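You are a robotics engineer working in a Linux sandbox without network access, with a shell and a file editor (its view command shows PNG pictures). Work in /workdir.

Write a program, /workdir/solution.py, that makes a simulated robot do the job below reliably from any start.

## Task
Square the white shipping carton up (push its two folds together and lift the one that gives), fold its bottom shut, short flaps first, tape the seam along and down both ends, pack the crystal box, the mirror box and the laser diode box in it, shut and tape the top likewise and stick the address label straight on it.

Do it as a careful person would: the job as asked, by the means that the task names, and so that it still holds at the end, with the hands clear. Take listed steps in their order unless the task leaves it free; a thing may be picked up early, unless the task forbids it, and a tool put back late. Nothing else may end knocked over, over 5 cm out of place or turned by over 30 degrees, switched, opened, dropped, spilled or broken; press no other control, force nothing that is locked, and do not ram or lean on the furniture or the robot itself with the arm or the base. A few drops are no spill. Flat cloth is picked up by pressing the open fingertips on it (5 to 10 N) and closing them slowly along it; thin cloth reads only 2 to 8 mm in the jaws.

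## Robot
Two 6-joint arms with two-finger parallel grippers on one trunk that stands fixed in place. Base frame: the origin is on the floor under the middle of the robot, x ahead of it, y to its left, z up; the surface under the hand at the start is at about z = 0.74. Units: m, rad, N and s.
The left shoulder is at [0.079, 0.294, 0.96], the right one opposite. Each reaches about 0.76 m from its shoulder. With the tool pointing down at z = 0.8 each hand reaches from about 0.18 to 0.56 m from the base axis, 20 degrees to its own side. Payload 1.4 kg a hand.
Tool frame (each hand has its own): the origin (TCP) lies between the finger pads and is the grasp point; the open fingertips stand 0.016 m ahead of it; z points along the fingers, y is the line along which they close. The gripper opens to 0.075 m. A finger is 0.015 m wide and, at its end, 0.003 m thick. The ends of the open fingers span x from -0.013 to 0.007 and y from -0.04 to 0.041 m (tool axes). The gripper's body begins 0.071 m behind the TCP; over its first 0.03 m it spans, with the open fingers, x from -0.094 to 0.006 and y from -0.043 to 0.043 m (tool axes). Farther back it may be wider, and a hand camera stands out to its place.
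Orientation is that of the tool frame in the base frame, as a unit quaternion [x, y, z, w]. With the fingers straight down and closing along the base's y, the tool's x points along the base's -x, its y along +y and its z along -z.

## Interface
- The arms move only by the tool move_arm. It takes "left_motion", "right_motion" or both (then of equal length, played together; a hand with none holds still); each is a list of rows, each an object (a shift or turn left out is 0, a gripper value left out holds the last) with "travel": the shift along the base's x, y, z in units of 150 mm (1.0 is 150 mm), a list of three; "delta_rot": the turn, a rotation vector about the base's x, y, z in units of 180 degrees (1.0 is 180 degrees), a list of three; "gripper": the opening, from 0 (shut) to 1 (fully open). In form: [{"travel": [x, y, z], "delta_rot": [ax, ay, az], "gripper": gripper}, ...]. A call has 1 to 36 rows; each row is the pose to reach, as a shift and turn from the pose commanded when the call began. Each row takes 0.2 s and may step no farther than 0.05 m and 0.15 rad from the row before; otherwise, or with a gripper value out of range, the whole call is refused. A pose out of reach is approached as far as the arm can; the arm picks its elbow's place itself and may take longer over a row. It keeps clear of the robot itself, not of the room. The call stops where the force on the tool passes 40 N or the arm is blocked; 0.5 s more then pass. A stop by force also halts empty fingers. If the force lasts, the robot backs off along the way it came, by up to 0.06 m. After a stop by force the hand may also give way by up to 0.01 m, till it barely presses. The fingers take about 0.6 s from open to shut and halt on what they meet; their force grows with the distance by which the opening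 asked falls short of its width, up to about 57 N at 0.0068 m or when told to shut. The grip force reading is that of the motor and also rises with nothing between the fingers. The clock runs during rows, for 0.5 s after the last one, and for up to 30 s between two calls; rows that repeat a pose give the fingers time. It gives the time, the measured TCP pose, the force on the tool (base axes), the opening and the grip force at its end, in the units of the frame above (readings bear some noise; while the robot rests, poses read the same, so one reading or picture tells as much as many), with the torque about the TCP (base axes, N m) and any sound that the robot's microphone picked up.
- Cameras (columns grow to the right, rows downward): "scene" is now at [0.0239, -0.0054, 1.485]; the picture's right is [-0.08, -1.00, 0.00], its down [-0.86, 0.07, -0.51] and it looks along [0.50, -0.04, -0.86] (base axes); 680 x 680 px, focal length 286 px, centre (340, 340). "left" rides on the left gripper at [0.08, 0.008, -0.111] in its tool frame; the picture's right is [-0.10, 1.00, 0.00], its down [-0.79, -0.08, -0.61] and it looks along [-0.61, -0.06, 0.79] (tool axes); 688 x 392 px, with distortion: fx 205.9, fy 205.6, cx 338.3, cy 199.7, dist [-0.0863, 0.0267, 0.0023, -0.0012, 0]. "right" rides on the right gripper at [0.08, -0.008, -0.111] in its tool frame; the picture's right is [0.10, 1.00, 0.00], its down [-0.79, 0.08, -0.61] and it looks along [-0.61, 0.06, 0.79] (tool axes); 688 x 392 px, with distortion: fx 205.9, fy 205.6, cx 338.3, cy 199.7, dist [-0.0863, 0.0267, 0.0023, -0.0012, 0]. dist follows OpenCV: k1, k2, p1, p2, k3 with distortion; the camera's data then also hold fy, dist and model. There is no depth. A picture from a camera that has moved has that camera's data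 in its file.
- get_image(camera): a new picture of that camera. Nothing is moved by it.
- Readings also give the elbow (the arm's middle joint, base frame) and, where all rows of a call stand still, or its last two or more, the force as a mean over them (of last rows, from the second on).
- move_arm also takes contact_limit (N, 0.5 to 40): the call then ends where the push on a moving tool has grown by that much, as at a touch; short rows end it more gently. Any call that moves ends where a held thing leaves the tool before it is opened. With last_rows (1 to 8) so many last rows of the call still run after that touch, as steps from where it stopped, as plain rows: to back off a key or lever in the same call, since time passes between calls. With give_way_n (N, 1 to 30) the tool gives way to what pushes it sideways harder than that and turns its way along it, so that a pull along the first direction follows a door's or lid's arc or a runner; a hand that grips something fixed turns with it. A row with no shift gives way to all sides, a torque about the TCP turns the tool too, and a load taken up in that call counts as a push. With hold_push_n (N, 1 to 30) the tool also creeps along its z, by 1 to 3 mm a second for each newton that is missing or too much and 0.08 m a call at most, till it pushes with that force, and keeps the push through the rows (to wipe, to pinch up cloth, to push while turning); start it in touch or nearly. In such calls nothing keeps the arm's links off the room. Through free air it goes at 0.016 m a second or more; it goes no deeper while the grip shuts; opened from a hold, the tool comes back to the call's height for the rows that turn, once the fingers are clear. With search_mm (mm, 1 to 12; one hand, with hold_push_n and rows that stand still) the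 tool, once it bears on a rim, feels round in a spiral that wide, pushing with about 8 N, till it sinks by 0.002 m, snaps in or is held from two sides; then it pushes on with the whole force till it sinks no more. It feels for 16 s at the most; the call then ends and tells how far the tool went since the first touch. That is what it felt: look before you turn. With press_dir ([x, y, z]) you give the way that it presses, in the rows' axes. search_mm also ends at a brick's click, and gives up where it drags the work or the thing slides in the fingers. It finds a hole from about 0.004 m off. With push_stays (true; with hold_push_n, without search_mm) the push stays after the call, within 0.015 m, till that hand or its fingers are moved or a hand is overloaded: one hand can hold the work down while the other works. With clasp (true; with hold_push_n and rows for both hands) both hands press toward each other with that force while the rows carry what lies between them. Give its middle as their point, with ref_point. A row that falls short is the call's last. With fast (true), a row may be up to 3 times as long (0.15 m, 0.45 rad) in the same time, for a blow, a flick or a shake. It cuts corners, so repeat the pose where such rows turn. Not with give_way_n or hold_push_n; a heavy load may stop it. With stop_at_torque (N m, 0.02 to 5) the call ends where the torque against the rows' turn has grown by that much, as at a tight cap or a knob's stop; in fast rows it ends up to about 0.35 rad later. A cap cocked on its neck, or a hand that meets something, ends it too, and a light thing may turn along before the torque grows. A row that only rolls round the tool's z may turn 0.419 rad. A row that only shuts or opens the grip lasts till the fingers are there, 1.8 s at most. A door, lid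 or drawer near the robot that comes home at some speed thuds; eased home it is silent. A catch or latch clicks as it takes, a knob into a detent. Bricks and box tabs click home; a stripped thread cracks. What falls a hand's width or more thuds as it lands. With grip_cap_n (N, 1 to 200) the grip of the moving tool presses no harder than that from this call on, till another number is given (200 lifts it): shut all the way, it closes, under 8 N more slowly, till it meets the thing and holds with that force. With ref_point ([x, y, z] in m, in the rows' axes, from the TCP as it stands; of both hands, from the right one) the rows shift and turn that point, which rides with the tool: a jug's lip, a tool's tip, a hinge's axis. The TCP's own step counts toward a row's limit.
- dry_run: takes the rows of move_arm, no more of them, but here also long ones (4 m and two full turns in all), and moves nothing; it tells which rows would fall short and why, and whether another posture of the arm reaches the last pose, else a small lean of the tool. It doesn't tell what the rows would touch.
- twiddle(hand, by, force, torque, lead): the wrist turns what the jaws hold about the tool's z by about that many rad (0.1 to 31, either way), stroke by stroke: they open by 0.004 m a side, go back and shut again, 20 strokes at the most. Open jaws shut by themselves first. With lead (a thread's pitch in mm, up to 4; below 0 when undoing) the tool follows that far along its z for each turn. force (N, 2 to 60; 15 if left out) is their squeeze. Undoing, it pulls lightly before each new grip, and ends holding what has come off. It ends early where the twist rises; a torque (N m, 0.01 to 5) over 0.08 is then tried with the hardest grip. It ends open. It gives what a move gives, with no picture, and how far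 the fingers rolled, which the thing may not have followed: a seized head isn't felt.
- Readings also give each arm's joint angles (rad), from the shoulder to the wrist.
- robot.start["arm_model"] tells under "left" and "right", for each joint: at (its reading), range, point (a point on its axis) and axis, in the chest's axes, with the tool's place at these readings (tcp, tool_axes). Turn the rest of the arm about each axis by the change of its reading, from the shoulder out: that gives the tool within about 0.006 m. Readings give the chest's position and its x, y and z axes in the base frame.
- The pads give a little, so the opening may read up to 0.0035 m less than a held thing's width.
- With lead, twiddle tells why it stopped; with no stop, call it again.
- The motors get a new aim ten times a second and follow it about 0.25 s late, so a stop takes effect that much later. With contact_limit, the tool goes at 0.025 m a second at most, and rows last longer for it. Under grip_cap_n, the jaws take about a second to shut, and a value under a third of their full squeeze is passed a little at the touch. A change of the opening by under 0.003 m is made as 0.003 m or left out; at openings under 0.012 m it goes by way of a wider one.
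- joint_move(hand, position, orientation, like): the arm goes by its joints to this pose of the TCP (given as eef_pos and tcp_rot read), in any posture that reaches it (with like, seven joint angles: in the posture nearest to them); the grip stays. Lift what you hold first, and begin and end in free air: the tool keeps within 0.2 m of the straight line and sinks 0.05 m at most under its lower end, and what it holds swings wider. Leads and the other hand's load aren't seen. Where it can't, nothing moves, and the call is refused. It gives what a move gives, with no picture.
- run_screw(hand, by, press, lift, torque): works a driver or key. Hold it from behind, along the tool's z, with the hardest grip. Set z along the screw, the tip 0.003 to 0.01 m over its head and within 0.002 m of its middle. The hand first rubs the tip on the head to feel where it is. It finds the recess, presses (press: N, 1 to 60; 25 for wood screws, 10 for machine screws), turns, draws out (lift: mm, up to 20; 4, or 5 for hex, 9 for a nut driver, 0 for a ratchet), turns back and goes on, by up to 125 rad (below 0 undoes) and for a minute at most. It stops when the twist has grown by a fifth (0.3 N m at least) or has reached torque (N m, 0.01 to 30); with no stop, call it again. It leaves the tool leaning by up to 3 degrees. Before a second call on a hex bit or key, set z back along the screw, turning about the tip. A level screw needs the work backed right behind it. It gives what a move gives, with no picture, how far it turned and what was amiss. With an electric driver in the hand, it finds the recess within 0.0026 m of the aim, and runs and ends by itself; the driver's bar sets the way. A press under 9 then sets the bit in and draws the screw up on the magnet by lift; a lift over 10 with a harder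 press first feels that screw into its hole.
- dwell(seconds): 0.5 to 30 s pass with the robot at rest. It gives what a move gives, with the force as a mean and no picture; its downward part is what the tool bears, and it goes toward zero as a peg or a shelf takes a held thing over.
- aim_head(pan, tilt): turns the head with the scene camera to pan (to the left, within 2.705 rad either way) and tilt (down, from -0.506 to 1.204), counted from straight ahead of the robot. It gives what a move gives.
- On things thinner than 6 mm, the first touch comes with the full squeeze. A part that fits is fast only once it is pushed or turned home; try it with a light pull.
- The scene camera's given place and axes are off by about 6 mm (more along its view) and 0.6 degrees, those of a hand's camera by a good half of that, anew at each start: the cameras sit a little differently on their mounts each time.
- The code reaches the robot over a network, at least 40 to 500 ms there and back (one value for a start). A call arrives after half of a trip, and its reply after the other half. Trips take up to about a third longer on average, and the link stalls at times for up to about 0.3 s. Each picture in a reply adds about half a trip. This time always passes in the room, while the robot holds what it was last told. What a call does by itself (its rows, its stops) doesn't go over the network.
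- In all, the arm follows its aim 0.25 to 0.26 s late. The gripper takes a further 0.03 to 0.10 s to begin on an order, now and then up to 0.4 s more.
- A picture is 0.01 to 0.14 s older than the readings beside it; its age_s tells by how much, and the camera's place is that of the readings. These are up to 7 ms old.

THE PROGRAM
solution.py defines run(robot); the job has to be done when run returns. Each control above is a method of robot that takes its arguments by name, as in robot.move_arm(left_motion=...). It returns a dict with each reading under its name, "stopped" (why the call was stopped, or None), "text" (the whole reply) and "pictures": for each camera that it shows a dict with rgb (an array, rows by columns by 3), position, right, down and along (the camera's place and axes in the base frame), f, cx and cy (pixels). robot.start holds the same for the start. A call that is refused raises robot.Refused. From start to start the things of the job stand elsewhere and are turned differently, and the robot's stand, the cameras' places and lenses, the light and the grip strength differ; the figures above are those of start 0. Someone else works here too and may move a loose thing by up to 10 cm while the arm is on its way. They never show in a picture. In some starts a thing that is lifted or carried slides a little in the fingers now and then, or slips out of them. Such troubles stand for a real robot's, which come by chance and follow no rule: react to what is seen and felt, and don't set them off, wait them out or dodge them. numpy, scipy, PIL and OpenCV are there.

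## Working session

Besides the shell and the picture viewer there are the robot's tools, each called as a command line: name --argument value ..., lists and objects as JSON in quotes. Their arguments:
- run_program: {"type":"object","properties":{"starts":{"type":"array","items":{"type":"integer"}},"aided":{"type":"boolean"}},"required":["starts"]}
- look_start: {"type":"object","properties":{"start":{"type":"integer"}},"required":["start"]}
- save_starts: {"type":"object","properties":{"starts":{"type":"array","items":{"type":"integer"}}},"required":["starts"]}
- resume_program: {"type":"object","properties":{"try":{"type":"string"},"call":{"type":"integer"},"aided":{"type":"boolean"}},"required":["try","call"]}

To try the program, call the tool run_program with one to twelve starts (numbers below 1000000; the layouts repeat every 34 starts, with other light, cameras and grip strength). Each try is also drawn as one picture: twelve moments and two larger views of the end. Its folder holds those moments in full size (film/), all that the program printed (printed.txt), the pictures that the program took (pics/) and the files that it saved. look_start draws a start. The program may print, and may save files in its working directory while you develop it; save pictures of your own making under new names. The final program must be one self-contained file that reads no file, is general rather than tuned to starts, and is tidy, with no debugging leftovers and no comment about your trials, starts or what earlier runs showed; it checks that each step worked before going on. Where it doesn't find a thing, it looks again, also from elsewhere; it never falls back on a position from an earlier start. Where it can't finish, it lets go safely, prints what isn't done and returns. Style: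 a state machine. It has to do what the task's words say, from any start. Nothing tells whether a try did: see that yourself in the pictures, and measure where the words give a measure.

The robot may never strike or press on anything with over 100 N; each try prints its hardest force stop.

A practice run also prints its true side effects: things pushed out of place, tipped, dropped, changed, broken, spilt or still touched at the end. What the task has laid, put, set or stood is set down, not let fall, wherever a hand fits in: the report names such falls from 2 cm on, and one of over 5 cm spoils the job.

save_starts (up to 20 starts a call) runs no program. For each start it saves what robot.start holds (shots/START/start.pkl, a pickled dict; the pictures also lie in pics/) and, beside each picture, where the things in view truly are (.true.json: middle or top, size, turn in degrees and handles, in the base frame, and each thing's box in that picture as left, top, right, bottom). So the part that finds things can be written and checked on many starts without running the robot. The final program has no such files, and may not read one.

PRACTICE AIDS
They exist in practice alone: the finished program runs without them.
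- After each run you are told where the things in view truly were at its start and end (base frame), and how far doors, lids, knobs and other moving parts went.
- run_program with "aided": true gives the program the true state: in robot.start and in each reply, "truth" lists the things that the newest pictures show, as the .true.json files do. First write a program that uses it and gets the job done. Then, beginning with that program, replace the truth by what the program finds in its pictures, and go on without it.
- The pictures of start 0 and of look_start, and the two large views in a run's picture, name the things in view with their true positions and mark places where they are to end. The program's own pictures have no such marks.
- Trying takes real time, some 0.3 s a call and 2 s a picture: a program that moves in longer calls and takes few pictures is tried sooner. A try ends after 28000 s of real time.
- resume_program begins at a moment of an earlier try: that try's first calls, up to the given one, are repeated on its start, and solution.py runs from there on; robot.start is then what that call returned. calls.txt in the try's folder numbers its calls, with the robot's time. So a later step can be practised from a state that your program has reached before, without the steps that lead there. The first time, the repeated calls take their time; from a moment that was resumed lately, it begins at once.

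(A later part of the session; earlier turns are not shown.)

```bash
cd /workdir; cat src/30_view.py src/40_things.py
```

```text
# ---------------------------------------------------------------- seeing

def ramp(value, low, high):
    return np.clip((value - low) / (high - low), 0, 1)


def sample(image, uv):
    flat = np.asarray(uv, np.float32).reshape(-1, np.shape(uv)[-2], 2)
    out = cv2.remap(image, flat[..., 0], flat[..., 1], cv2.INTER_LINEAR, borderMode=cv2.BORDER_CONSTANT)
    return out.reshape(np.shape(uv)[:-1] + image.shape[2:])


def block(x, y, z):
    """The corners of a box with the given ranges; a single number is a half width."""
    x, y = ((-v, v) if np.isscalar(v) else v for v in (x, y))
    return np.array([[a, b, c] for a in x for b in y for c in z], float)


def spread(x, y, z):
    """Points spread evenly through a block."""
    corners = block(x, y, np.ravel(z))
    return corners.min(0) + np.ptp(corners, axis=0) * np.array(list(np.ndindex(6, 6, 6))) / 5


def disc(x, y, radius, heights):
    return np.array([[x + radius * cos(a), y + radius * sin(a), z] for a in range(0, 360, 20) for z in heights])


class Part:
    """A convex part of a thing, told by the colours inside and outside its outline.

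    Where the outline runs inside the hull of `hidden`, something may cover it, and it isn't used.
    """

    def __init__(self, corners, inside, outside, hidden=None):
        self.corners, self.inside, self.outside, self.hidden = corners, inside, outside, hidden


def camera_pose(shot, mount):
    """The place and axes of a camera that is shifted and turned by mount from where it is said to be."""
    R = Rotation.from_matrix(np.column_stack([shot[k] for k in ('right', 'down', 'along')])).as_matrix()
    return np.array(shot['position']) + R @ mount[:3], R @ turn(mount[3:])


class View:
    """A picture with its camera."""

    def __init__(self, shot, p, R):
        self.shot, self.rgb, self.p, self.R = shot, np.asarray(shot['rgb'], np.float32), p, R
        self.focal = np.array([shot['f'], shot.get('fy', shot['f'])], float)
        self.centre = np.array([shot['cx'], shot['cy']], float) - .5
        self.dist = np.array(shot.get('dist', np.zeros(5)), float)
        self.colours = {}

    def as_from(self, p, R):
        """Moves points so that they show in this view as they would from another place and axes."""
        return lambda points: self.p + (points - p) @ R @ self.R.T

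    def px(self, points):
        c = (np.asarray(points) - self.p) @ self.R
        xy = c[..., :2] / np.maximum(c[..., 2:], 1e-3)
        if self.dist.any():
            k1, k2, p1, p2, k3 = self.dist
            x, y = xy[..., 0], xy[..., 1]
            r2 = x * x + y * y
            k = 1 + r2 * (k1 + r2 * (k2 + r2 * k3))
            xy = np.stack([x * k + 2 * p1 * x * y + p2 * (r2 + 2 * x * x), y * k + p1 * (r2 + 2 * y * y) + 2 * p2 * x * y], -1)
        return xy * self.focal + self.centre

    def ground(self, uv, z):
        """The points at height z that are seen at these pixels."""
        K = np.array([[self.focal[0], 0, self.centre[0]], [0, self.focal[1], self.centre[1]], [0, 0, 1]])
        xy = cv2.undistortPoints(np.asarray(uv, float).reshape(-1, 1, 2), K, self.dist).reshape(-1, 2)
        rays = np.column_stack([xy, np.ones(len(xy))]) @ self.R.T
        return self.p + rays * ((z - self.p[2]) / rays[:, 2:])

    def sort_colours(self, white, wood):
        """Makes a map from 0 to 1 for each colour that matters, given how the card and the table look."""
        r, g, b = np.moveaxis((self.rgb + 4) / (white + 4), 2, 0)
        wr, wg, wb = (wood + 4) / (white + 4)
        pale = np.log(b / r / (wb / wr)) / np.log(wr / wb)
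        tint = np.log(g / r) - (1 - np.clip(pale, -1, 1)) * np.log(wg / wr)
        neutral = ramp(pale, .35, .65) * ramp(pale, 1.6, 1.35) * ramp(abs(tint), .25, .15)
        self.colours = {
            'white': neutral * ramp(g, .42, .54),
            'dark': ramp(pale, .4, .65) * ramp(np.maximum(np.maximum(r, g), b), .5, .38) * ramp(abs(tint), .35, .2),
            'wood': ramp(pale, .6, .35) * ramp(abs(tint), .3, .2) * ramp(r / wr, .3, .45),
            'bare': ramp(abs(pale), .3, .2) * ramp(abs(tint), .12, .07) * ramp(r / wr, .55, .68),
            'tape': ramp(pale, .2, -.15) * ramp(g / r, .35, .45) * ramp(r, .25, .35),
            'red': ramp(g / r, .56, .42) * ramp(b / g, .5, .7) * ramp(r, .15, .25),
            'green': ramp(g / np.maximum(r, b), 1.15, 1.4),
            'blue': ramp(b / np.maximum(r, g), 1.2, 1.5) * ramp(b, .2, .3),
            'any': np.ones_like(r)}
        self.colours = {k: v.astype(np.float32) for k, v in self.colours.items()}
        return self

    def map(self, colour):
        return 1 - self.colours[colour[4:]] if colour.startswith('not ') else self.colours[colour]

    def share(self, colour, points):
        """How much of the points, given in the base frame, shows this colour."""
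        return float(sample(self.map(colour), self.px(points)).mean())

    def outline(self, part, place, spacing=4.):
        """Points on the part's outline, in its own frame, and the outward directions in the picture."""
        if ((place(part.corners) - self.p) @ self.R[:, 2]).min() < .01:
            return np.zeros((0, 3)), np.zeros((0, 2))
        uv = self.px(place(part.corners))
        hull = cv2.convexHull(uv.astype(np.float32), returnPoints=False)[:, 0]
        ends = np.roll(hull, -1)
        along = np.concatenate([[0], np.cumsum(np.linalg.norm(uv[ends] - uv[hull], axis=1))])
        stations = np.linspace(0, along[-1], int(np.clip(along[-1] / spacing, 24, 140)), endpoint=False) + .3
        edge = np.searchsorted(along, stations) - 1
        t = ((stations - along[edge]) / np.diff(along)[edge])[:, None]
        a, b = part.corners[hull[edge]], part.corners[ends[edge]]
        points = a + t * (b - a)
        here = self.px(place(points))
        normals = (self.px(place(points + .01 * (b - a))) - here)[:, ::-1] * [1, -1]
        normals /= np.linalg.norm(normals, axis=1)[:, None]
        normals *= np.sign(((here - uv.mean(0)) * normals).sum(1))[:, None]
        free = ((here > 0) & (here < self.rgb.shape[1::-1])).all(1)
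        if part.hidden is not None:
            cover = cv2.convexHull(self.px(place(part.hidden)).astype(np.float32))
            free &= [cv2.pointPolygonTest(cover, tuple(map(float, q)), False) < 0 for q in here + 1.5 * normals]
        return points[free], normals[free]

    def edges(self, part, uv, normals, reach):
        """For each outline point, the part's edge within reach along the normal, and whether there is one."""
        steps = np.arange(-reach - 2.5, reach + 2.51, .5)
        lines = uv[:, None] + steps[None, :, None] * normals[:, None]
        across = normals[:, None, ::-1] * [1, -1]
        rgb = sum(sample(self.rgb, lines + k * across) for k in (-1, 0, 1)) / 3
        strength = np.linalg.norm(rgb[:, 7:-3] - rgb[:, 3:-7], axis=2)
        if self.colours:
            inside, outside = sample(self.map(part.inside), lines), sample(self.map(part.outside), lines)
            fitting = np.maximum(inside[:, :-10], inside[:, 2:-8]) * np.maximum(outside[:, 10:], outside[:, 8:-2])
        else:
            fitting = np.ones_like(strength)
        steps, best = steps[5:-5], (strength * fitting).argmax(1)
        peak = np.take_along_axis(strength, best[:, None], 1)
        weight = np.maximum(strength - .6 * peak, 0) * (abs(steps - steps[best][:, None]) < 1.6)
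        offset = (weight * steps).sum(1) / (weight.sum(1) + 1e-9)
        found = (peak[:, 0] > 12) & (fitting[np.arange(len(best)), best] > .4) & (abs(offset) < reach - .4)
        return uv + offset[:, None] * normals, found

    def locate(self, parts, near, radius, turns, step=.008, gap=3.):
        """Finds a thing that stands within radius of a place, turned by one of the angles from it.

        Gives its frame and the share of its outline that was found.
        """
        grid = np.arange(-radius, radius + 1e-9, step)
        shifts = np.array([[x, y, 0] for x in grid for y in grid if np.hypot(x, y) <= radius + step])
        soft = {k: cv2.blur(self.map(k), (3, 3)) for part in parts for k in (part.inside, part.outside)}
        candidates = []
        for angle in turns:
            frame, score = Frame(*near.p[:2], near.yaw + angle), np.zeros(len(shifts))
            for part in parts:
                points, normals = self.outline(part, frame, 9.)
                if len(points):
                    uv = self.px(frame(points) + shifts[:, None])
                    score += (sample(soft[part.inside], uv - gap * normals) * sample(soft[part.outside], uv + gap * normals)).sum(1)
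            candidates.append((score.max(), frame.pose + shifts[score.argmax()]))
        candidates.sort(key=lambda c: -c[0])
        pose, share = max((fit([(self, parts, lambda v: Frame(*v))], guess, [.03, .03, 15]) for _, guess in candidates[:3]),
                          key=lambda fitted: fitted[1])
        return Frame(*pose), share

    def patches(self, colour, z, least_area, hands=HANDS):
        """The middles, at height z, of the patches of a colour that lie within range of the hands, largest first."""
        count, _, stats, middles = cv2.connectedComponentsWithStats((self.colours[colour] > .5).astype(np.uint8))
        found = []
        for size, middle in zip(stats[1:, cv2.CC_STAT_AREA], middles[1:]):
            point = self.ground(middle, z)[0]
            area = size * ((point - self.p) @ self.R[:, 2]) ** 2 / self.focal.prod()
            if area > least_area and min(np.linalg.norm((point - shoulder(h))[:2]) for h in hands) < .75:
                found.append((area, point))
        return sorted(found, key=lambda patch: -patch[0])



def fit(cases, guess, spread, reaches=(6, 4, 2.5)):
    """Refines the numbers for which, in each case (view, parts, place), place(numbers) lays the parts on their edges.

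    Gives the numbers and the share of the outlines that was found.
    """
    values, spread, share = np.array(guess, float), np.array(spread, float), 0.
    for reach in reaches:
        seen, total = [], 0
        for view, parts, place in cases:
            marked, placed = [np.zeros((0, 7))], place(values)
            for part in parts:
                points, normals = view.outline(part, placed)
                if len(points):
                    marks, found = view.edges(part, view.px(placed(points)), normals, reach)
                    marked.append(np.column_stack([points, normals, marks])[found])
                total += len(points)
            seen.append(np.concatenate(marked))
        if sum(map(len, seen)) < 6:
            return values, 0.

        def misses(v):
            return np.concatenate([((view.px(place(v)(s[:, :3])) - s[:, 5:]) * s[:, 3:5]).sum(1)
                                   for (view, _, place), s in zip(cases, seen)])

        def costs(v):
            miss = misses(v) * 6 / reach
            return np.append(np.sign(miss) * np.sqrt(np.log1p(miss ** 2)), (v - guess) / spread)

        values = least_squares(costs, values, x_scale=spread, max_nfev=20).x
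        share = np.sum(abs(misses(values)) < 1.2) / total
    return values, share

# ---------------------------------------------------------------- the things

PLATFORM = block((-.0705, .1555), .4047, (.893,))
BODY = [(Frame(0, 0, 0, 0), block((-.1, .172), .42, (0, .857)))]
LONG, WIDE, WALL, FLAP = .1115, .078, .051, .075
BOXES = {'mirror box': ('red', (.05, .05, .035)), 'laser diode box': ('blue', (.065, .045, .03)),
         'crystal box': ('green', (.085, .04, .035))}
FLAT_HALF, FLAT_SHIFT = np.array([.1268, .1833]), .0745
FLAT = [Part(block(*FLAT_HALF, (.0075,)) - block(0, FLAT_HALF[1], (0,))[:, 1:2] * .016 * Z, 'white', 'wood')]
FINGERS = [np.array([[.005, -.001, .016], [.005, .0025, .016], [-.035, 0, -.02], [.006, .0095, -.02]]) * [1, side, 1]
           + side * OPEN / 2 * Y for side in (1, -1)]
HAND_SHAPE = np.array([[x, side * y, z] for side in (1, -1) for x, y, z in (
    (.007, .041, .016), (-.013, .041, .016), (.006, .05, -.02), (-.045, .04, -.02), (.006, .064, -.055),
    (-.07, .042, -.045), (-.094, .043, -.071), (-.094, 0, -.071), (.095, .02, -.1))])
GUN_SHAPE = block((-.06, .25), (-.045, .085), (0, .058))
FEEDER_SHAPE = block((-.06, .085), .06, (0, .076))
GUN = [Part(block((-.058, .07), (-.008, .012), (.013, .041)), 'red', 'not red'),
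       Part(disc(.13, .029, .039, (.05,)), 'red', 'not red')]
LABEL_HALF, LABEL_HEIGHT = np.array([.057, .038]), .075
FEEDER = [Part(block((-.06, .055), LABEL_HALF[1], (LABEL_HEIGHT,)), 'white', 'not white'),
          Part(block((-.025, .083), .059, (0, .071)), 'dark', 'wood', block(*LABEL_HALF + .007, (LABEL_HEIGHT,)))]


def box_parts(name):
    colour, (length, width, height) = BOXES[name]
    corners = block(length / 2, width / 2, (0, height))
    return [Part(corners, colour, 'not ' + colour), Part(corners, 'not wood', 'wood')]


def lying_parts(bottom_shut):
    """The carton on a long wall; once its bottom is shut, that end is toward +x."""
    return [Part(block((-WALL - FLAP, WALL + (.003 if bottom_shut else FLAP)), LONG, (.002, 2 * WIDE - .002)), 'white', 'wood')]


def standing_parts(rim, flaps):
    """The carton with its upper hinges at height rim; its upper flaps are 'up', 'long ones up', 'loose' or 'shut'."""
    body, whole = block(WIDE, LONG, (0, rim)), block(WIDE, LONG, (0, rim + FLAP))
    if flaps == 'up':
        return [Part(np.r_[block(WIDE, LONG - .001, (0, rim)), block(WIDE - .003, LONG - .003, (rim + FLAP - .001,))], 'white', 'wood')]
    if flaps == 'long ones up':
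        long_flaps = [block((side * (WIDE - .003),) * 2, LONG - .004, (rim, rim + FLAP - .001)) for side in (1, -1)]
        return [Part(shape, 'white', 'wood', block(WIDE, LONG - .01, (.02, rim + FLAP - .015))) for shape in (body, *long_flaps)]
    return [Part(body, 'white', 'wood', whole if flaps == 'loose' else None)]


def carry(p, R, old, new):
    """Where a pose gets to that rides with a tool from its old pose to a new one."""
    return new[0] + new[1] @ old[1].T @ (p - old[0]), new[1] @ old[1].T @ R


class Eyes:
    """Takes pictures. The scene camera is trued on the robot's own platform, and the hands on what that camera sees."""

    def __init__(self, robot, arms):
        self.robot, self.arms, self.white, self.wood = robot, arms, None, None
        self.mount = {camera: np.zeros(6) for camera in ('scene', *HANDS)}

    def look(self, camera='scene'):
        shot = self.robot.get_image(camera=camera)['pictures'][camera]
        p, R = camera_pose(shot, self.mount[camera])
        if camera in HANDS:
            p, R = carry(p, R, self.arms.reading(camera), self.arms.pose(camera))
        view = View(shot, p, R)
        return view if self.white is None else view.sort_colours(self.white, self.wood)

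    def true_hand(self, hand, lookouts, landmarks):
        """Finds the arm's error and its camera's mount from how the landmarks and the fingers look from several poses."""
        cases = []
        for way in lookouts:
            self.arms.move(by_joints=True, hold=1, **{hand: [(*way, OPEN)]})
            view, (p, R) = self.look(hand), self.arms.reading(hand)

            def room(v, view=view, said=(p, R), q=joints(hand, p, R)):
                place, axes = tool_pose(hand, q + v[:6])
                return view.as_from(*carry(*camera_pose(view.shot, v[9:]), said, (place + v[6:9], axes)))

            cases += [(view, landmarks, room), (view, [Part(p + finger @ R.T, 'dark', 'not dark') for finger in FINGERS],
                                                lambda v, view=view: view.as_from(*camera_pose(view.shot, v[9:])))]
        values, share = fit(cases, np.zeros(15), np.repeat([.015, .07, .015, .004, .005], 3), (30, 18, 12, 8, 5, 3, 2.5))
        if share < .22:
            raise Failed(f"the {hand} hand's pictures don't agree with the scene camera's")
        self.arms.error[hand], self.mount[hand] = values[:9], values[9:]
        self.arms.slacken(hand)

    def true_scene(self):
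        """Finds the scene camera's mount and learns the colours of the card and the table; gives the picture it took."""
        self.white = None
        view = self.look()
        mount, share = fit([(view, [Part(PLATFORM, 'any', 'any')], lambda v: view.as_from(*camera_pose(view.shot, v)))],
                           np.zeros(6), [.006, .006, .012, .01, .01, .01], (12, 6, 3, 2.5))
        if share > .45:
            self.mount['scene'], view = mount, View(view.shot, *camera_pose(view.shot, mount))
        spots = np.array([[x, y, TABLE] for x in np.arange(.3, .58, .01) for y in np.arange(-.45, .3, .01)])
        rgb = sample(view.rgb, view.px(spots))
        r, g, b = rgb.T + 1
        wood = rgb[(b < .6 * r) & (g > .55 * r) & (g < .88 * r)]
        white = rgb[(b > .66 * r) & (b < 1.1 * r) & (g > np.median(wood[:, 1]))] if len(wood) else []
        if min(len(wood), len(white)) < 20:
            raise Failed('the table with the carton is not in view')
        self.white, self.wood = np.median(white, axis=0), np.median(wood, axis=0)
        return view.sort_colours(self.white, self.wood)


def find_flat(view):
    """The flat carton's middle, its x across the flaps and its y toward the upper layer's short panel."""
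    found = [view.locate(FLAT, Frame(*point[:2], 0), .06, range(0, 180, 6), .012, 4.)
             for _, point in view.patches('white', TABLE, .02)[:4]]
    if not found or max(share for _, share in found) < .6:
        found.append(view.locate(FLAT, Frame(.42, -.15, 0), .25, range(0, 180, 6), .012, 4.))
    frame, share = max(found, key=lambda f: f[1])
    if share < .35:
        return None
    slit = []
    for side in (1, -1):
        strip = [[x, side * y, .01] for y in np.arange(.018, .052, .002) for x in np.r_[-.115:-.06:.006, .06:.115:.006]]
        grey = sample(view.rgb, view.px(frame(strip)))[:, 1].reshape(17, -1).mean(1)
        slit.append(np.median(grey) - grey.min())
    guess = [*frame.p[:2], wrap(frame.yaw + (0 if slit[0] > slit[1] else 180))]
    return Frame(*fit([(view, FLAT, lambda v: Frame(*v))], guess, [.03, .03, 15], (3, 2.5))[0])


def find_tube(view, near, bottom_shut):
    """The carton lying on a long wall: the middle of that wall, and the angle to which the end walls are raised."""
    def place(v):
        return lambda points: Frame(*v[:3])(points + points[:, 2:] * [0, -cos(v[3]), sin(v[3]) - 1])

    parts = lying_parts(bottom_shut)
    start, _ = view.locate(parts, near, .13, range(-36, 37, 6), .01, 4.)
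    values, share = max((fit([(view, parts, place)], [*start.pose + [0, .1 * cos(a), 0], a], [.03, .03, 15, 20], (9, 6, 4, 2.5))
                         for a in ((90,) if bottom_shut else (70, 88))), key=lambda fitted: fitted[1])
    top = sample(view.rgb, view.px(place(values)(spread((-.1, .035), .085, 2 * WIDE))))[:, 1]
    even = np.percentile(top, 10) > .82 * np.percentile(top, 90)
    return (Frame(*values[:3]), values[3]) if share > .3 and even and not is_flat(view, near) else None


def is_flat(view, near):
    return view.locate(FLAT, near, .2, range(-36, 37, 6), .012, 4.)[1] > .55


def find_carton(view, near, rim, flaps, loose):
    """The middle of the standing carton, and the angle between its walls, which may vary as long as it is loose."""
    def place(v):
        return lambda points: Frame(*v[:3])(points + points[:, :1] * [sin(v[3]) - 1, -cos(v[3]), 0] * loose)

    parts = standing_parts(rim, flaps)
    start, _ = view.locate(parts, near, .13, range(-42, 43, 6), .008, 3.)
    values, share = max((fit([(view, parts, place)], [*start.pose, a], [.03, .03, 15, 20], (8, 6, 4, 2.5))
                         for a in ((60, 75, 90) if loose else (90,))), key=lambda fitted: fitted[1])
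    return (Frame(*values[:3]), values[3]) if share > .3 else None


def find_box(view, name, gun):
    colour, (length, width, height) = BOXES[name]
    found = [view.locate(box_parts(name), Frame(*point[:2], 0), .03, range(0, 180, 10), .004, 1.5)
             for area, point in view.patches(colour, TABLE + .7 * height, 2e-4, ['left'])
             if area < 2 * length * width and np.linalg.norm(gun.local(point) * [.45, 1, 0] - [.025, .01, 0]) > .06][:5]
    frame, share = max(found, key=lambda f: f[1], default=(None, 0))
    return frame if share > .45 else None


def shows_inside(view, carton, name):
    """Whether a box's colour shows through the opening of the upright carton."""
    return view.share(BOXES[name][0], carton(spread(WIDE - .005, LONG - .005, (.01, .04)))) > .005


def find_gun(view):
    """The middle of the tape gun's handle, with x toward its head."""
    found = [view.locate(GUN, Frame(*point[:2], 0), .05, range(0, 360, 8), .007, 2.)
             for _, point in view.patches('red', TABLE + .04, .0012)[:3]]
    frame, share = max(found, key=lambda f: f[1], default=(None, 0))
    return frame if share > .45 else None


def find_label(view):
    """The label on its feeder, with x from its free end into the feeder."""
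    found = [view.locate(FEEDER, Frame(*point[:2], 0), .03, range(0, 360, 8), .005, 2.)
             for area, point in view.patches('white', TABLE + LABEL_HEIGHT, .002) if area < .015][:5]
    frame, share = max(found, key=lambda f: f[1], default=(None, 0))
    return frame if share > .45 else None



def refine(view, parts, frame):
    """The frame of a thing that is expected at about this one, or None if it isn't there. Glare may wash its colour out."""
    for shown in (parts, [Part(part.corners, 'not wood', 'any') for part in parts]):
        pose, share = fit([(view, shown, lambda v: Frame(*v))], frame.pose, [.015, .015, 8], (14, 8, 4, 2.5))
        if share > .35 and Frame(*pose).off(frame) < .025:
            return Frame(*pose)
    return None


def refit_held(view, parts, tool, held):
    """The place and axes, in the tool's frame, of a thing that may have slid between the pads; None if it isn't there."""
    def pose(v):
        return turn(v[3:]) @ held[0] + v[:3], turn(v[3:]) @ held[1]

    def place(v):
        p, R = pose(v)
        return lambda points: tool[0] + (p + points @ R.T) @ tool[1].T

    values, share = max((fit([(view, parts, place)], [0, 0, 0, 0, pivot, 0], [.01, .002, .008, .02, .15, .02], (16, 10, 6, 4, 2.5))
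                         for pivot in (-.15, 0, .15)), key=lambda fitted: fitted[1])
    return pose(values) if share > .25 else None


def free_table(view, movable):
    """Gives a function that tells how far points are from the table's edges and from whatever stands on it.

    What lies within the movable sets of corners counts as bare table.
    """
    shades = np.log(cv2.GaussianBlur(view.rgb, (0, 0), 1.2) + 8)
    even = np.linalg.norm(cv2.morphologyEx(shades, cv2.MORPH_GRADIENT, np.ones((3, 3))), axis=2) < .15
    _, labels = cv2.connectedComponents((even & (view.colours['bare'] > .4)).astype(np.uint8), connectivity=4)
    grid = np.stack(np.meshgrid(np.arange(-.4, 1., .005), np.arange(-1., .8, .005), [TABLE], indexing='ij'), -1)[:, :, 0]
    pixels = np.clip(view.px(grid).round().astype(int), 0, np.array(labels.shape[::-1]) - 1)
    near = labels[pixels[130:220, 100:260, 1], pixels[130:220, 100:260, 0]]
    bare = (labels == np.bincount(near[near > 0]).argmax()).astype(np.uint8)
    table = cv2.fillConvexPoly(np.zeros_like(bare), cv2.convexHull(cv2.findNonZero(bare)), 1)
    for corners in movable:
        hull = cv2.convexHull(view.px(corners).astype(np.int32))
        cv2.polylines(cv2.fillConvexPoly(bare, hull, 1), [hull], True, 1, 18)
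    bare = cv2.morphologyEx(bare, cv2.MORPH_CLOSE, np.ones((5, 5))) & table
    distance = .005 * cv2.distanceTransform(bare[pixels[..., 1], pixels[..., 0]], cv2.DIST_L2, 5)
    return lambda points: sample(distance, ((np.reshape(points, (-1, 3)) - grid[0, 0]) / .005)[:, 1::-1])


def clearance(path, solids):
    """How far the open hand stays from solids, each a frame and its corners, at the waypoints of a path."""
    points = np.concatenate([p + HAND_SHAPE @ R.T for p, R, *_ in path])
    return min((np.maximum(corners.min(0) - frame.local(points), frame.local(points) - corners.max(0)).max(1).min()
                for frame, corners in solids), default=1.)
```

```bash
cd /workdir; cat src/50_hands.py src/60_job.py src/69_machine.py
```

```text
# ---------------------------------------------------------------- handling

HOME = {'left': (np.array([.24, .31, 1.]), ori(0, 5)), 'right': (np.array([.22, -.48, 1.]), ori(-45, 5))}
LOOKOUTS = {hand: [(np.array([x, s * y - .1, z]), ori(s * yaw, pitch, s * roll)) for x, y, z, yaw, pitch, roll in (
    (.33, .3, .89, -45, 10, 0), (.35, .19, .9, -88, 45, 0), (.4, .12, .89, -40, 35, 60), (.33, .06, .92, 0, 5, 0),
    (.4, .12, .89, -40, 35, -70))] for hand, s in SIDE.items()}
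SEARCH_POSES = {hand: [(np.array([x, s * y, .98]), ori(s * yaw, 0)) for x, y, yaw in poses] for hand, s, poses in (
    ('left', 1, ((.3, .25, 0), (.3, .15, -45))), ('right', -1, ((.3, .4, 0), (.2, .5, 70))))}


def raised(way, height, grip=None):
    return way[0] + height * Z, way[1], grip


def backed(way, distance, grip=None):
    return way[0] - distance * way[1][:, 2], way[1], grip


def leaning(hand, point, lean):
    """The turn that tips a hanging tool away from the hand's shoulder."""
    return rot(np.cross(point - shoulder(hand), Z), lean)


def moved(way, old, new):
    """The waypoint that stands to the new frame as this one does to the old."""
    return (new(old.local(way[0])), new.R @ old.R.T @ way[1], *way[2:])


class Handling:
    """What the states of the job have in common: looking for things, taking them up and setting them down."""

    def __init__(self, robot):
        self.robot, self.arms = robot, Arms(robot)
        self.eyes, self.way_back = Eyes(robot, self.arms), {h: None for h in HANDS}

    def home(self, *hands):
        hands = hands or HANDS
        self.arms.move(.045, .14, by_joints=True, hold=1, **{h: [HOME[h]] for h in hands})
        self.arms.resync(*hands)

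    def search(self, what, find, hand):
        """Looks for a thing with the scene camera, and then with the hand out of its way and with the hand's own."""
        found = find(self.eyes.look())
        for way in SEARCH_POSES[hand]:
            if found is None:
                self.arms.move(by_joints=True, hold=1, **{hand: [way]})
                found = find(self.eyes.look()) or find(self.eyes.look(hand))
                self.home(hand)
        if found is None:
            raise Failed(f'the {what} is not to be seen')
        return found

    def take(self, hand, what, parts, frame, grasp, width, squeeze, hover=.085):
        """Grips a thing from above, after a last look at it from there. Gives its frame and the grasp."""
        arms = self.arms
        arms.move(by_joints=True, **{hand: [raised(grasp, hover + .05, OPEN)]})
        arms.move(hold=1, **{hand: [raised(grasp, hover)]})
        seen = refine(self.eyes.look(hand), parts, frame)
        if seen is None:
            raise Failed(f'the {what} is no longer where it was')
        grasp = moved(grasp, frame, seen)
        arms.move(.014, hold=1, **{hand: [raised(grasp, .04, min(width + .03, OPEN)), grasp]})
        arms.fingers(hand, 0., squeeze)
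        self.way_back[hand] = [raised(grasp, .12), raised(grasp, .03), grasp]
        self.check_hold(hand, what, width)
        arms.carrying = True
        return seen, grasp

    def check_hold(self, hand, what, width):
        if abs(self.arms.gap(hand) - width + .002) > .007:
            raise Failed(f'the {what} is not in the fingers')

    def let_go(self, hand, width, rise=.1):
        self.way_back[hand], self.arms.carrying = None, False
        self.arms.fingers(hand, min(width + .022, OPEN), 200)
        self.arms.shift(.025, **{hand: [.04 * Z, rise * Z]})

    def holds(self, hand):
        return self.way_back[hand] is not None and self.arms.gap(hand) > .008

    def ease_off(self, hand):
        """Takes the load off a hand and draws it back and up, out of whatever it touches."""
        arms = self.arms
        arms.shift(.01, **{hand: [0 * Z]})
        if not self.holds(hand):
            self.way_back[hand] = None
            arms.fingers(hand, min(arms.gap(hand) + .012, OPEN), 200)
        back = .03 * Z - .04 * arms.pose(hand)[1][:, 2]
        arms.shift(.015, **{hand: [back * [0, 0, 1] if self.holds(hand) else back, back + .04 * Z]})

    def put_back(self, hand):
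        if self.holds(hand):
            self.arms.move(.025, .09, hold=1, **{hand: self.way_back[hand][:-1]})
            self.arms.resync(hand, within=.015)
            self.arms.move(.008, hold=1, **{hand: self.way_back[hand][-1:]})
            self.let_go(hand, self.arms.gap(hand))
        self.way_back[hand] = None
        self.arms.carrying = any(self.way_back.values())


# ---------------------------------------------------------------- the job

BOX_SQUEEZE = 13.
HANDLE_WIDTH, HANDLE_GRASP = .022, np.array([.006, .002, .025])
GUN_WEIGHT, GUN_MIDDLE = 3.5, np.array([.13, .01, .03])
MOST_ENTRIES, MOST_FAILURES = 8, 3
ROLLER, ROLLER_RADIUS = np.array([.2345, -.0325, .029]), .0125
SHUT_FINGERS = np.array([[x, side * np.interp(-z, (-.016, .02, .055), (.003, .0095, .027)), z] for side in (1, -1)
                         for z in np.arange(.016, -.04, -.004) for x in (.006, .9 * z - .024)])
HOLD_Y, ROLLING_FORCE = .075, 5.5
LEFT_TIP = np.array([0, OPEN / 2, .016])
RIM = {'bottom': .175, 'top': .103}
STANDS = {'bottom': (.005, .015), 'packing': (-.015, .035), 'top': (.02, -.035)}
BOX_DEPTH, FLOOR = .016, .008
LABEL_SHIFT = .028
# For each box: where along it the fingers take it, and (x, y, pitch, slant) of the fingertips halfway down and on the floor.
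PACKING = {'crystal box': (-.023, (.025, 0, 0, 18), (.04, .007, 0, 18)),
           'mirror box': (.007, (0, -.03, 14, 4), (-.004, -.059, 28, 0)),
           'laser diode box': (-.013, (-.005, -.002, 4, 5), (-.018, -.005, 6, 0))}


def on_fold(tube, opening, x, inward, above):
    """A point near the fold that rises as the lying tube opens."""
    return tube(x, -LONG - .15 * cos(opening) + inward, .15 * sin(opening) + above)


def on_top(tube, opening, inward):
    """The left fingertip of the open right hand on the lying tube's top."""
    R = tube.R @ rot(X, np.interp(opening, (90, 110), (22, 6))) @ ori(0, 8)
    return at(on_fold(tube, opening, -.01, inward, .005), R, OPEN, LEFT_TIP)


def on_flap(outward, angle, r, off=0.):
    """The point r from the hinge of the flap on that side, bent in by the angle, and off its outer face."""
    return outward * (abs(outward) @ [WIDE - .0015, LONG, 0] - r * sin(angle) + off * cos(angle)) + Z * (r * cos(angle) + off * sin(angle))


def over(rim, hand, point, tilt, grip=0., lean=0.):
    """The fingertips at a point of the carton, with the hand tilted toward its own end of the seam."""
    return at(rim(point), rim.R @ rot(Y, -lean) @ ori(-90 * SIDE[hand], tilt), grip, [.003, 0, .016])


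def on_long_flap(rim, hand, angle, y, off=0.):
    """The shut fingertips on a long flap: the left on the near one, the right on the far one."""
    return over(rim, hand, on_flap(-SIDE[hand] * X, angle, .057, off + .004) + y * Y, 45)


def flap_force(outward, angle):
    """The force that bends a flap, with a little more downward than it takes."""
    dip = max(angle, 35) + 8 * cos(angle)
    return abs(outward) @ [4.5, 3.2, 0] * np.interp(angle, (0, 25), (.3, 1)) * (-cos(dip) * outward - sin(dip) * Z)


def poke(rim, hand, angle, off=0., force=0.):
    """One fingertip on the short flap at the hand's end. It meets the upright flap at a low angle, at which its pad grips."""
    s, tilt, lean = SIDE[hand], np.interp(angle, (0, 20, 97), (28, 16, 15)), np.interp(angle, (0, 20, 97), (12, 16, 12))
    R = rim.R @ rot(Y, -lean) @ ori(-s * 90, tilt, -90 * s)
    tip = TIP + .022 * np.sign(R[:, 1] @ rim.R[:, 1] * s) * Y
    way = at(rim(on_flap(s * Y, angle, .056, off + .001) - .004 * X), R, .044, tip)
    return pushing(hand, way, force * rim.R @ [0, -s * cos(angle + 6), -sin(angle + 6)], tip)


def prop(rim, hand, off=0., force=0.):
    """The shut fingertips against the end wall at the hand's end."""
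    s = SIDE[hand]
    way = at(rim(0, s * (LONG + off + .002), -.016 + max(off - .01, 0)), rim.R @ ori(-80 * s, 64, -90 * s), 0.)
    return pushing(hand, way, -s * force * rim.R[:, 1])


def peg(rim, hand, outward, off=0., depth=.028):
    """The shut fingers hanging beside a wall, near the corner where they turn the carton to the left."""
    along = np.cross(Z, outward)
    point = rim((outward + along) * [WIDE, LONG, 0] - .022 * along - depth * Z)
    lean = np.interp(np.linalg.norm((point - shoulder(hand))[:2]), (.4, .56), (4, 34))
    R = leaning(hand, point, lean) @ ori(rim.yaw + heading(outward) - 90 * SIDE[hand])
    fingers = (SHUT_FINGERS - TIP) @ R.T @ rim.R
    return at(point + rim.R @ outward * (off - (fingers[fingers[:, 2] < depth] @ outward).min()), R, 0.)


    # ------------------------------------------------------------ the machine

    def recover(self):
        """Eases off, puts back what is still held and withdraws, so that a state can begin anew."""
        for hand in reversed(HANDS):
            for step in (self.ease_off, self.put_back, self.home):
                try:
                    step(hand)
                except (Failed, self.robot.Refused) as trouble:
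                    print(f'{step.__name__}: {trouble}')

    def run(self):
        checks = {self.square_up: self.check_square, self.stand_up: self.check_standing, self.tape: self.check_tape,
                  self.tip_over: self.check_tipped, self.pack: self.check_packing, self.stick_label: self.check_label}
        state, entries, failures = self.survey, {}, {}
        while state:
            key = state.__name__, self.end, self.strips, len(self.boxes)
            entries[key] = entries.get(key, 0) + 1
            if entries[key] > MOST_ENTRIES or failures.get(key, 0) > MOST_FAILURES:
                return print(f'Not done: {key[0]} ({self.end}) and all that follows it.')
            try:
                state = state()
            except (Failed, self.robot.Refused) as trouble:
                print(f'{key[0]}: {trouble}')
                failures[key] = failures.get(key, 0) + 1
                self.recover()
                state = checks.get(state, state)
        print('The job is at its end.')


def run(robot):
    Job(robot).run()
```

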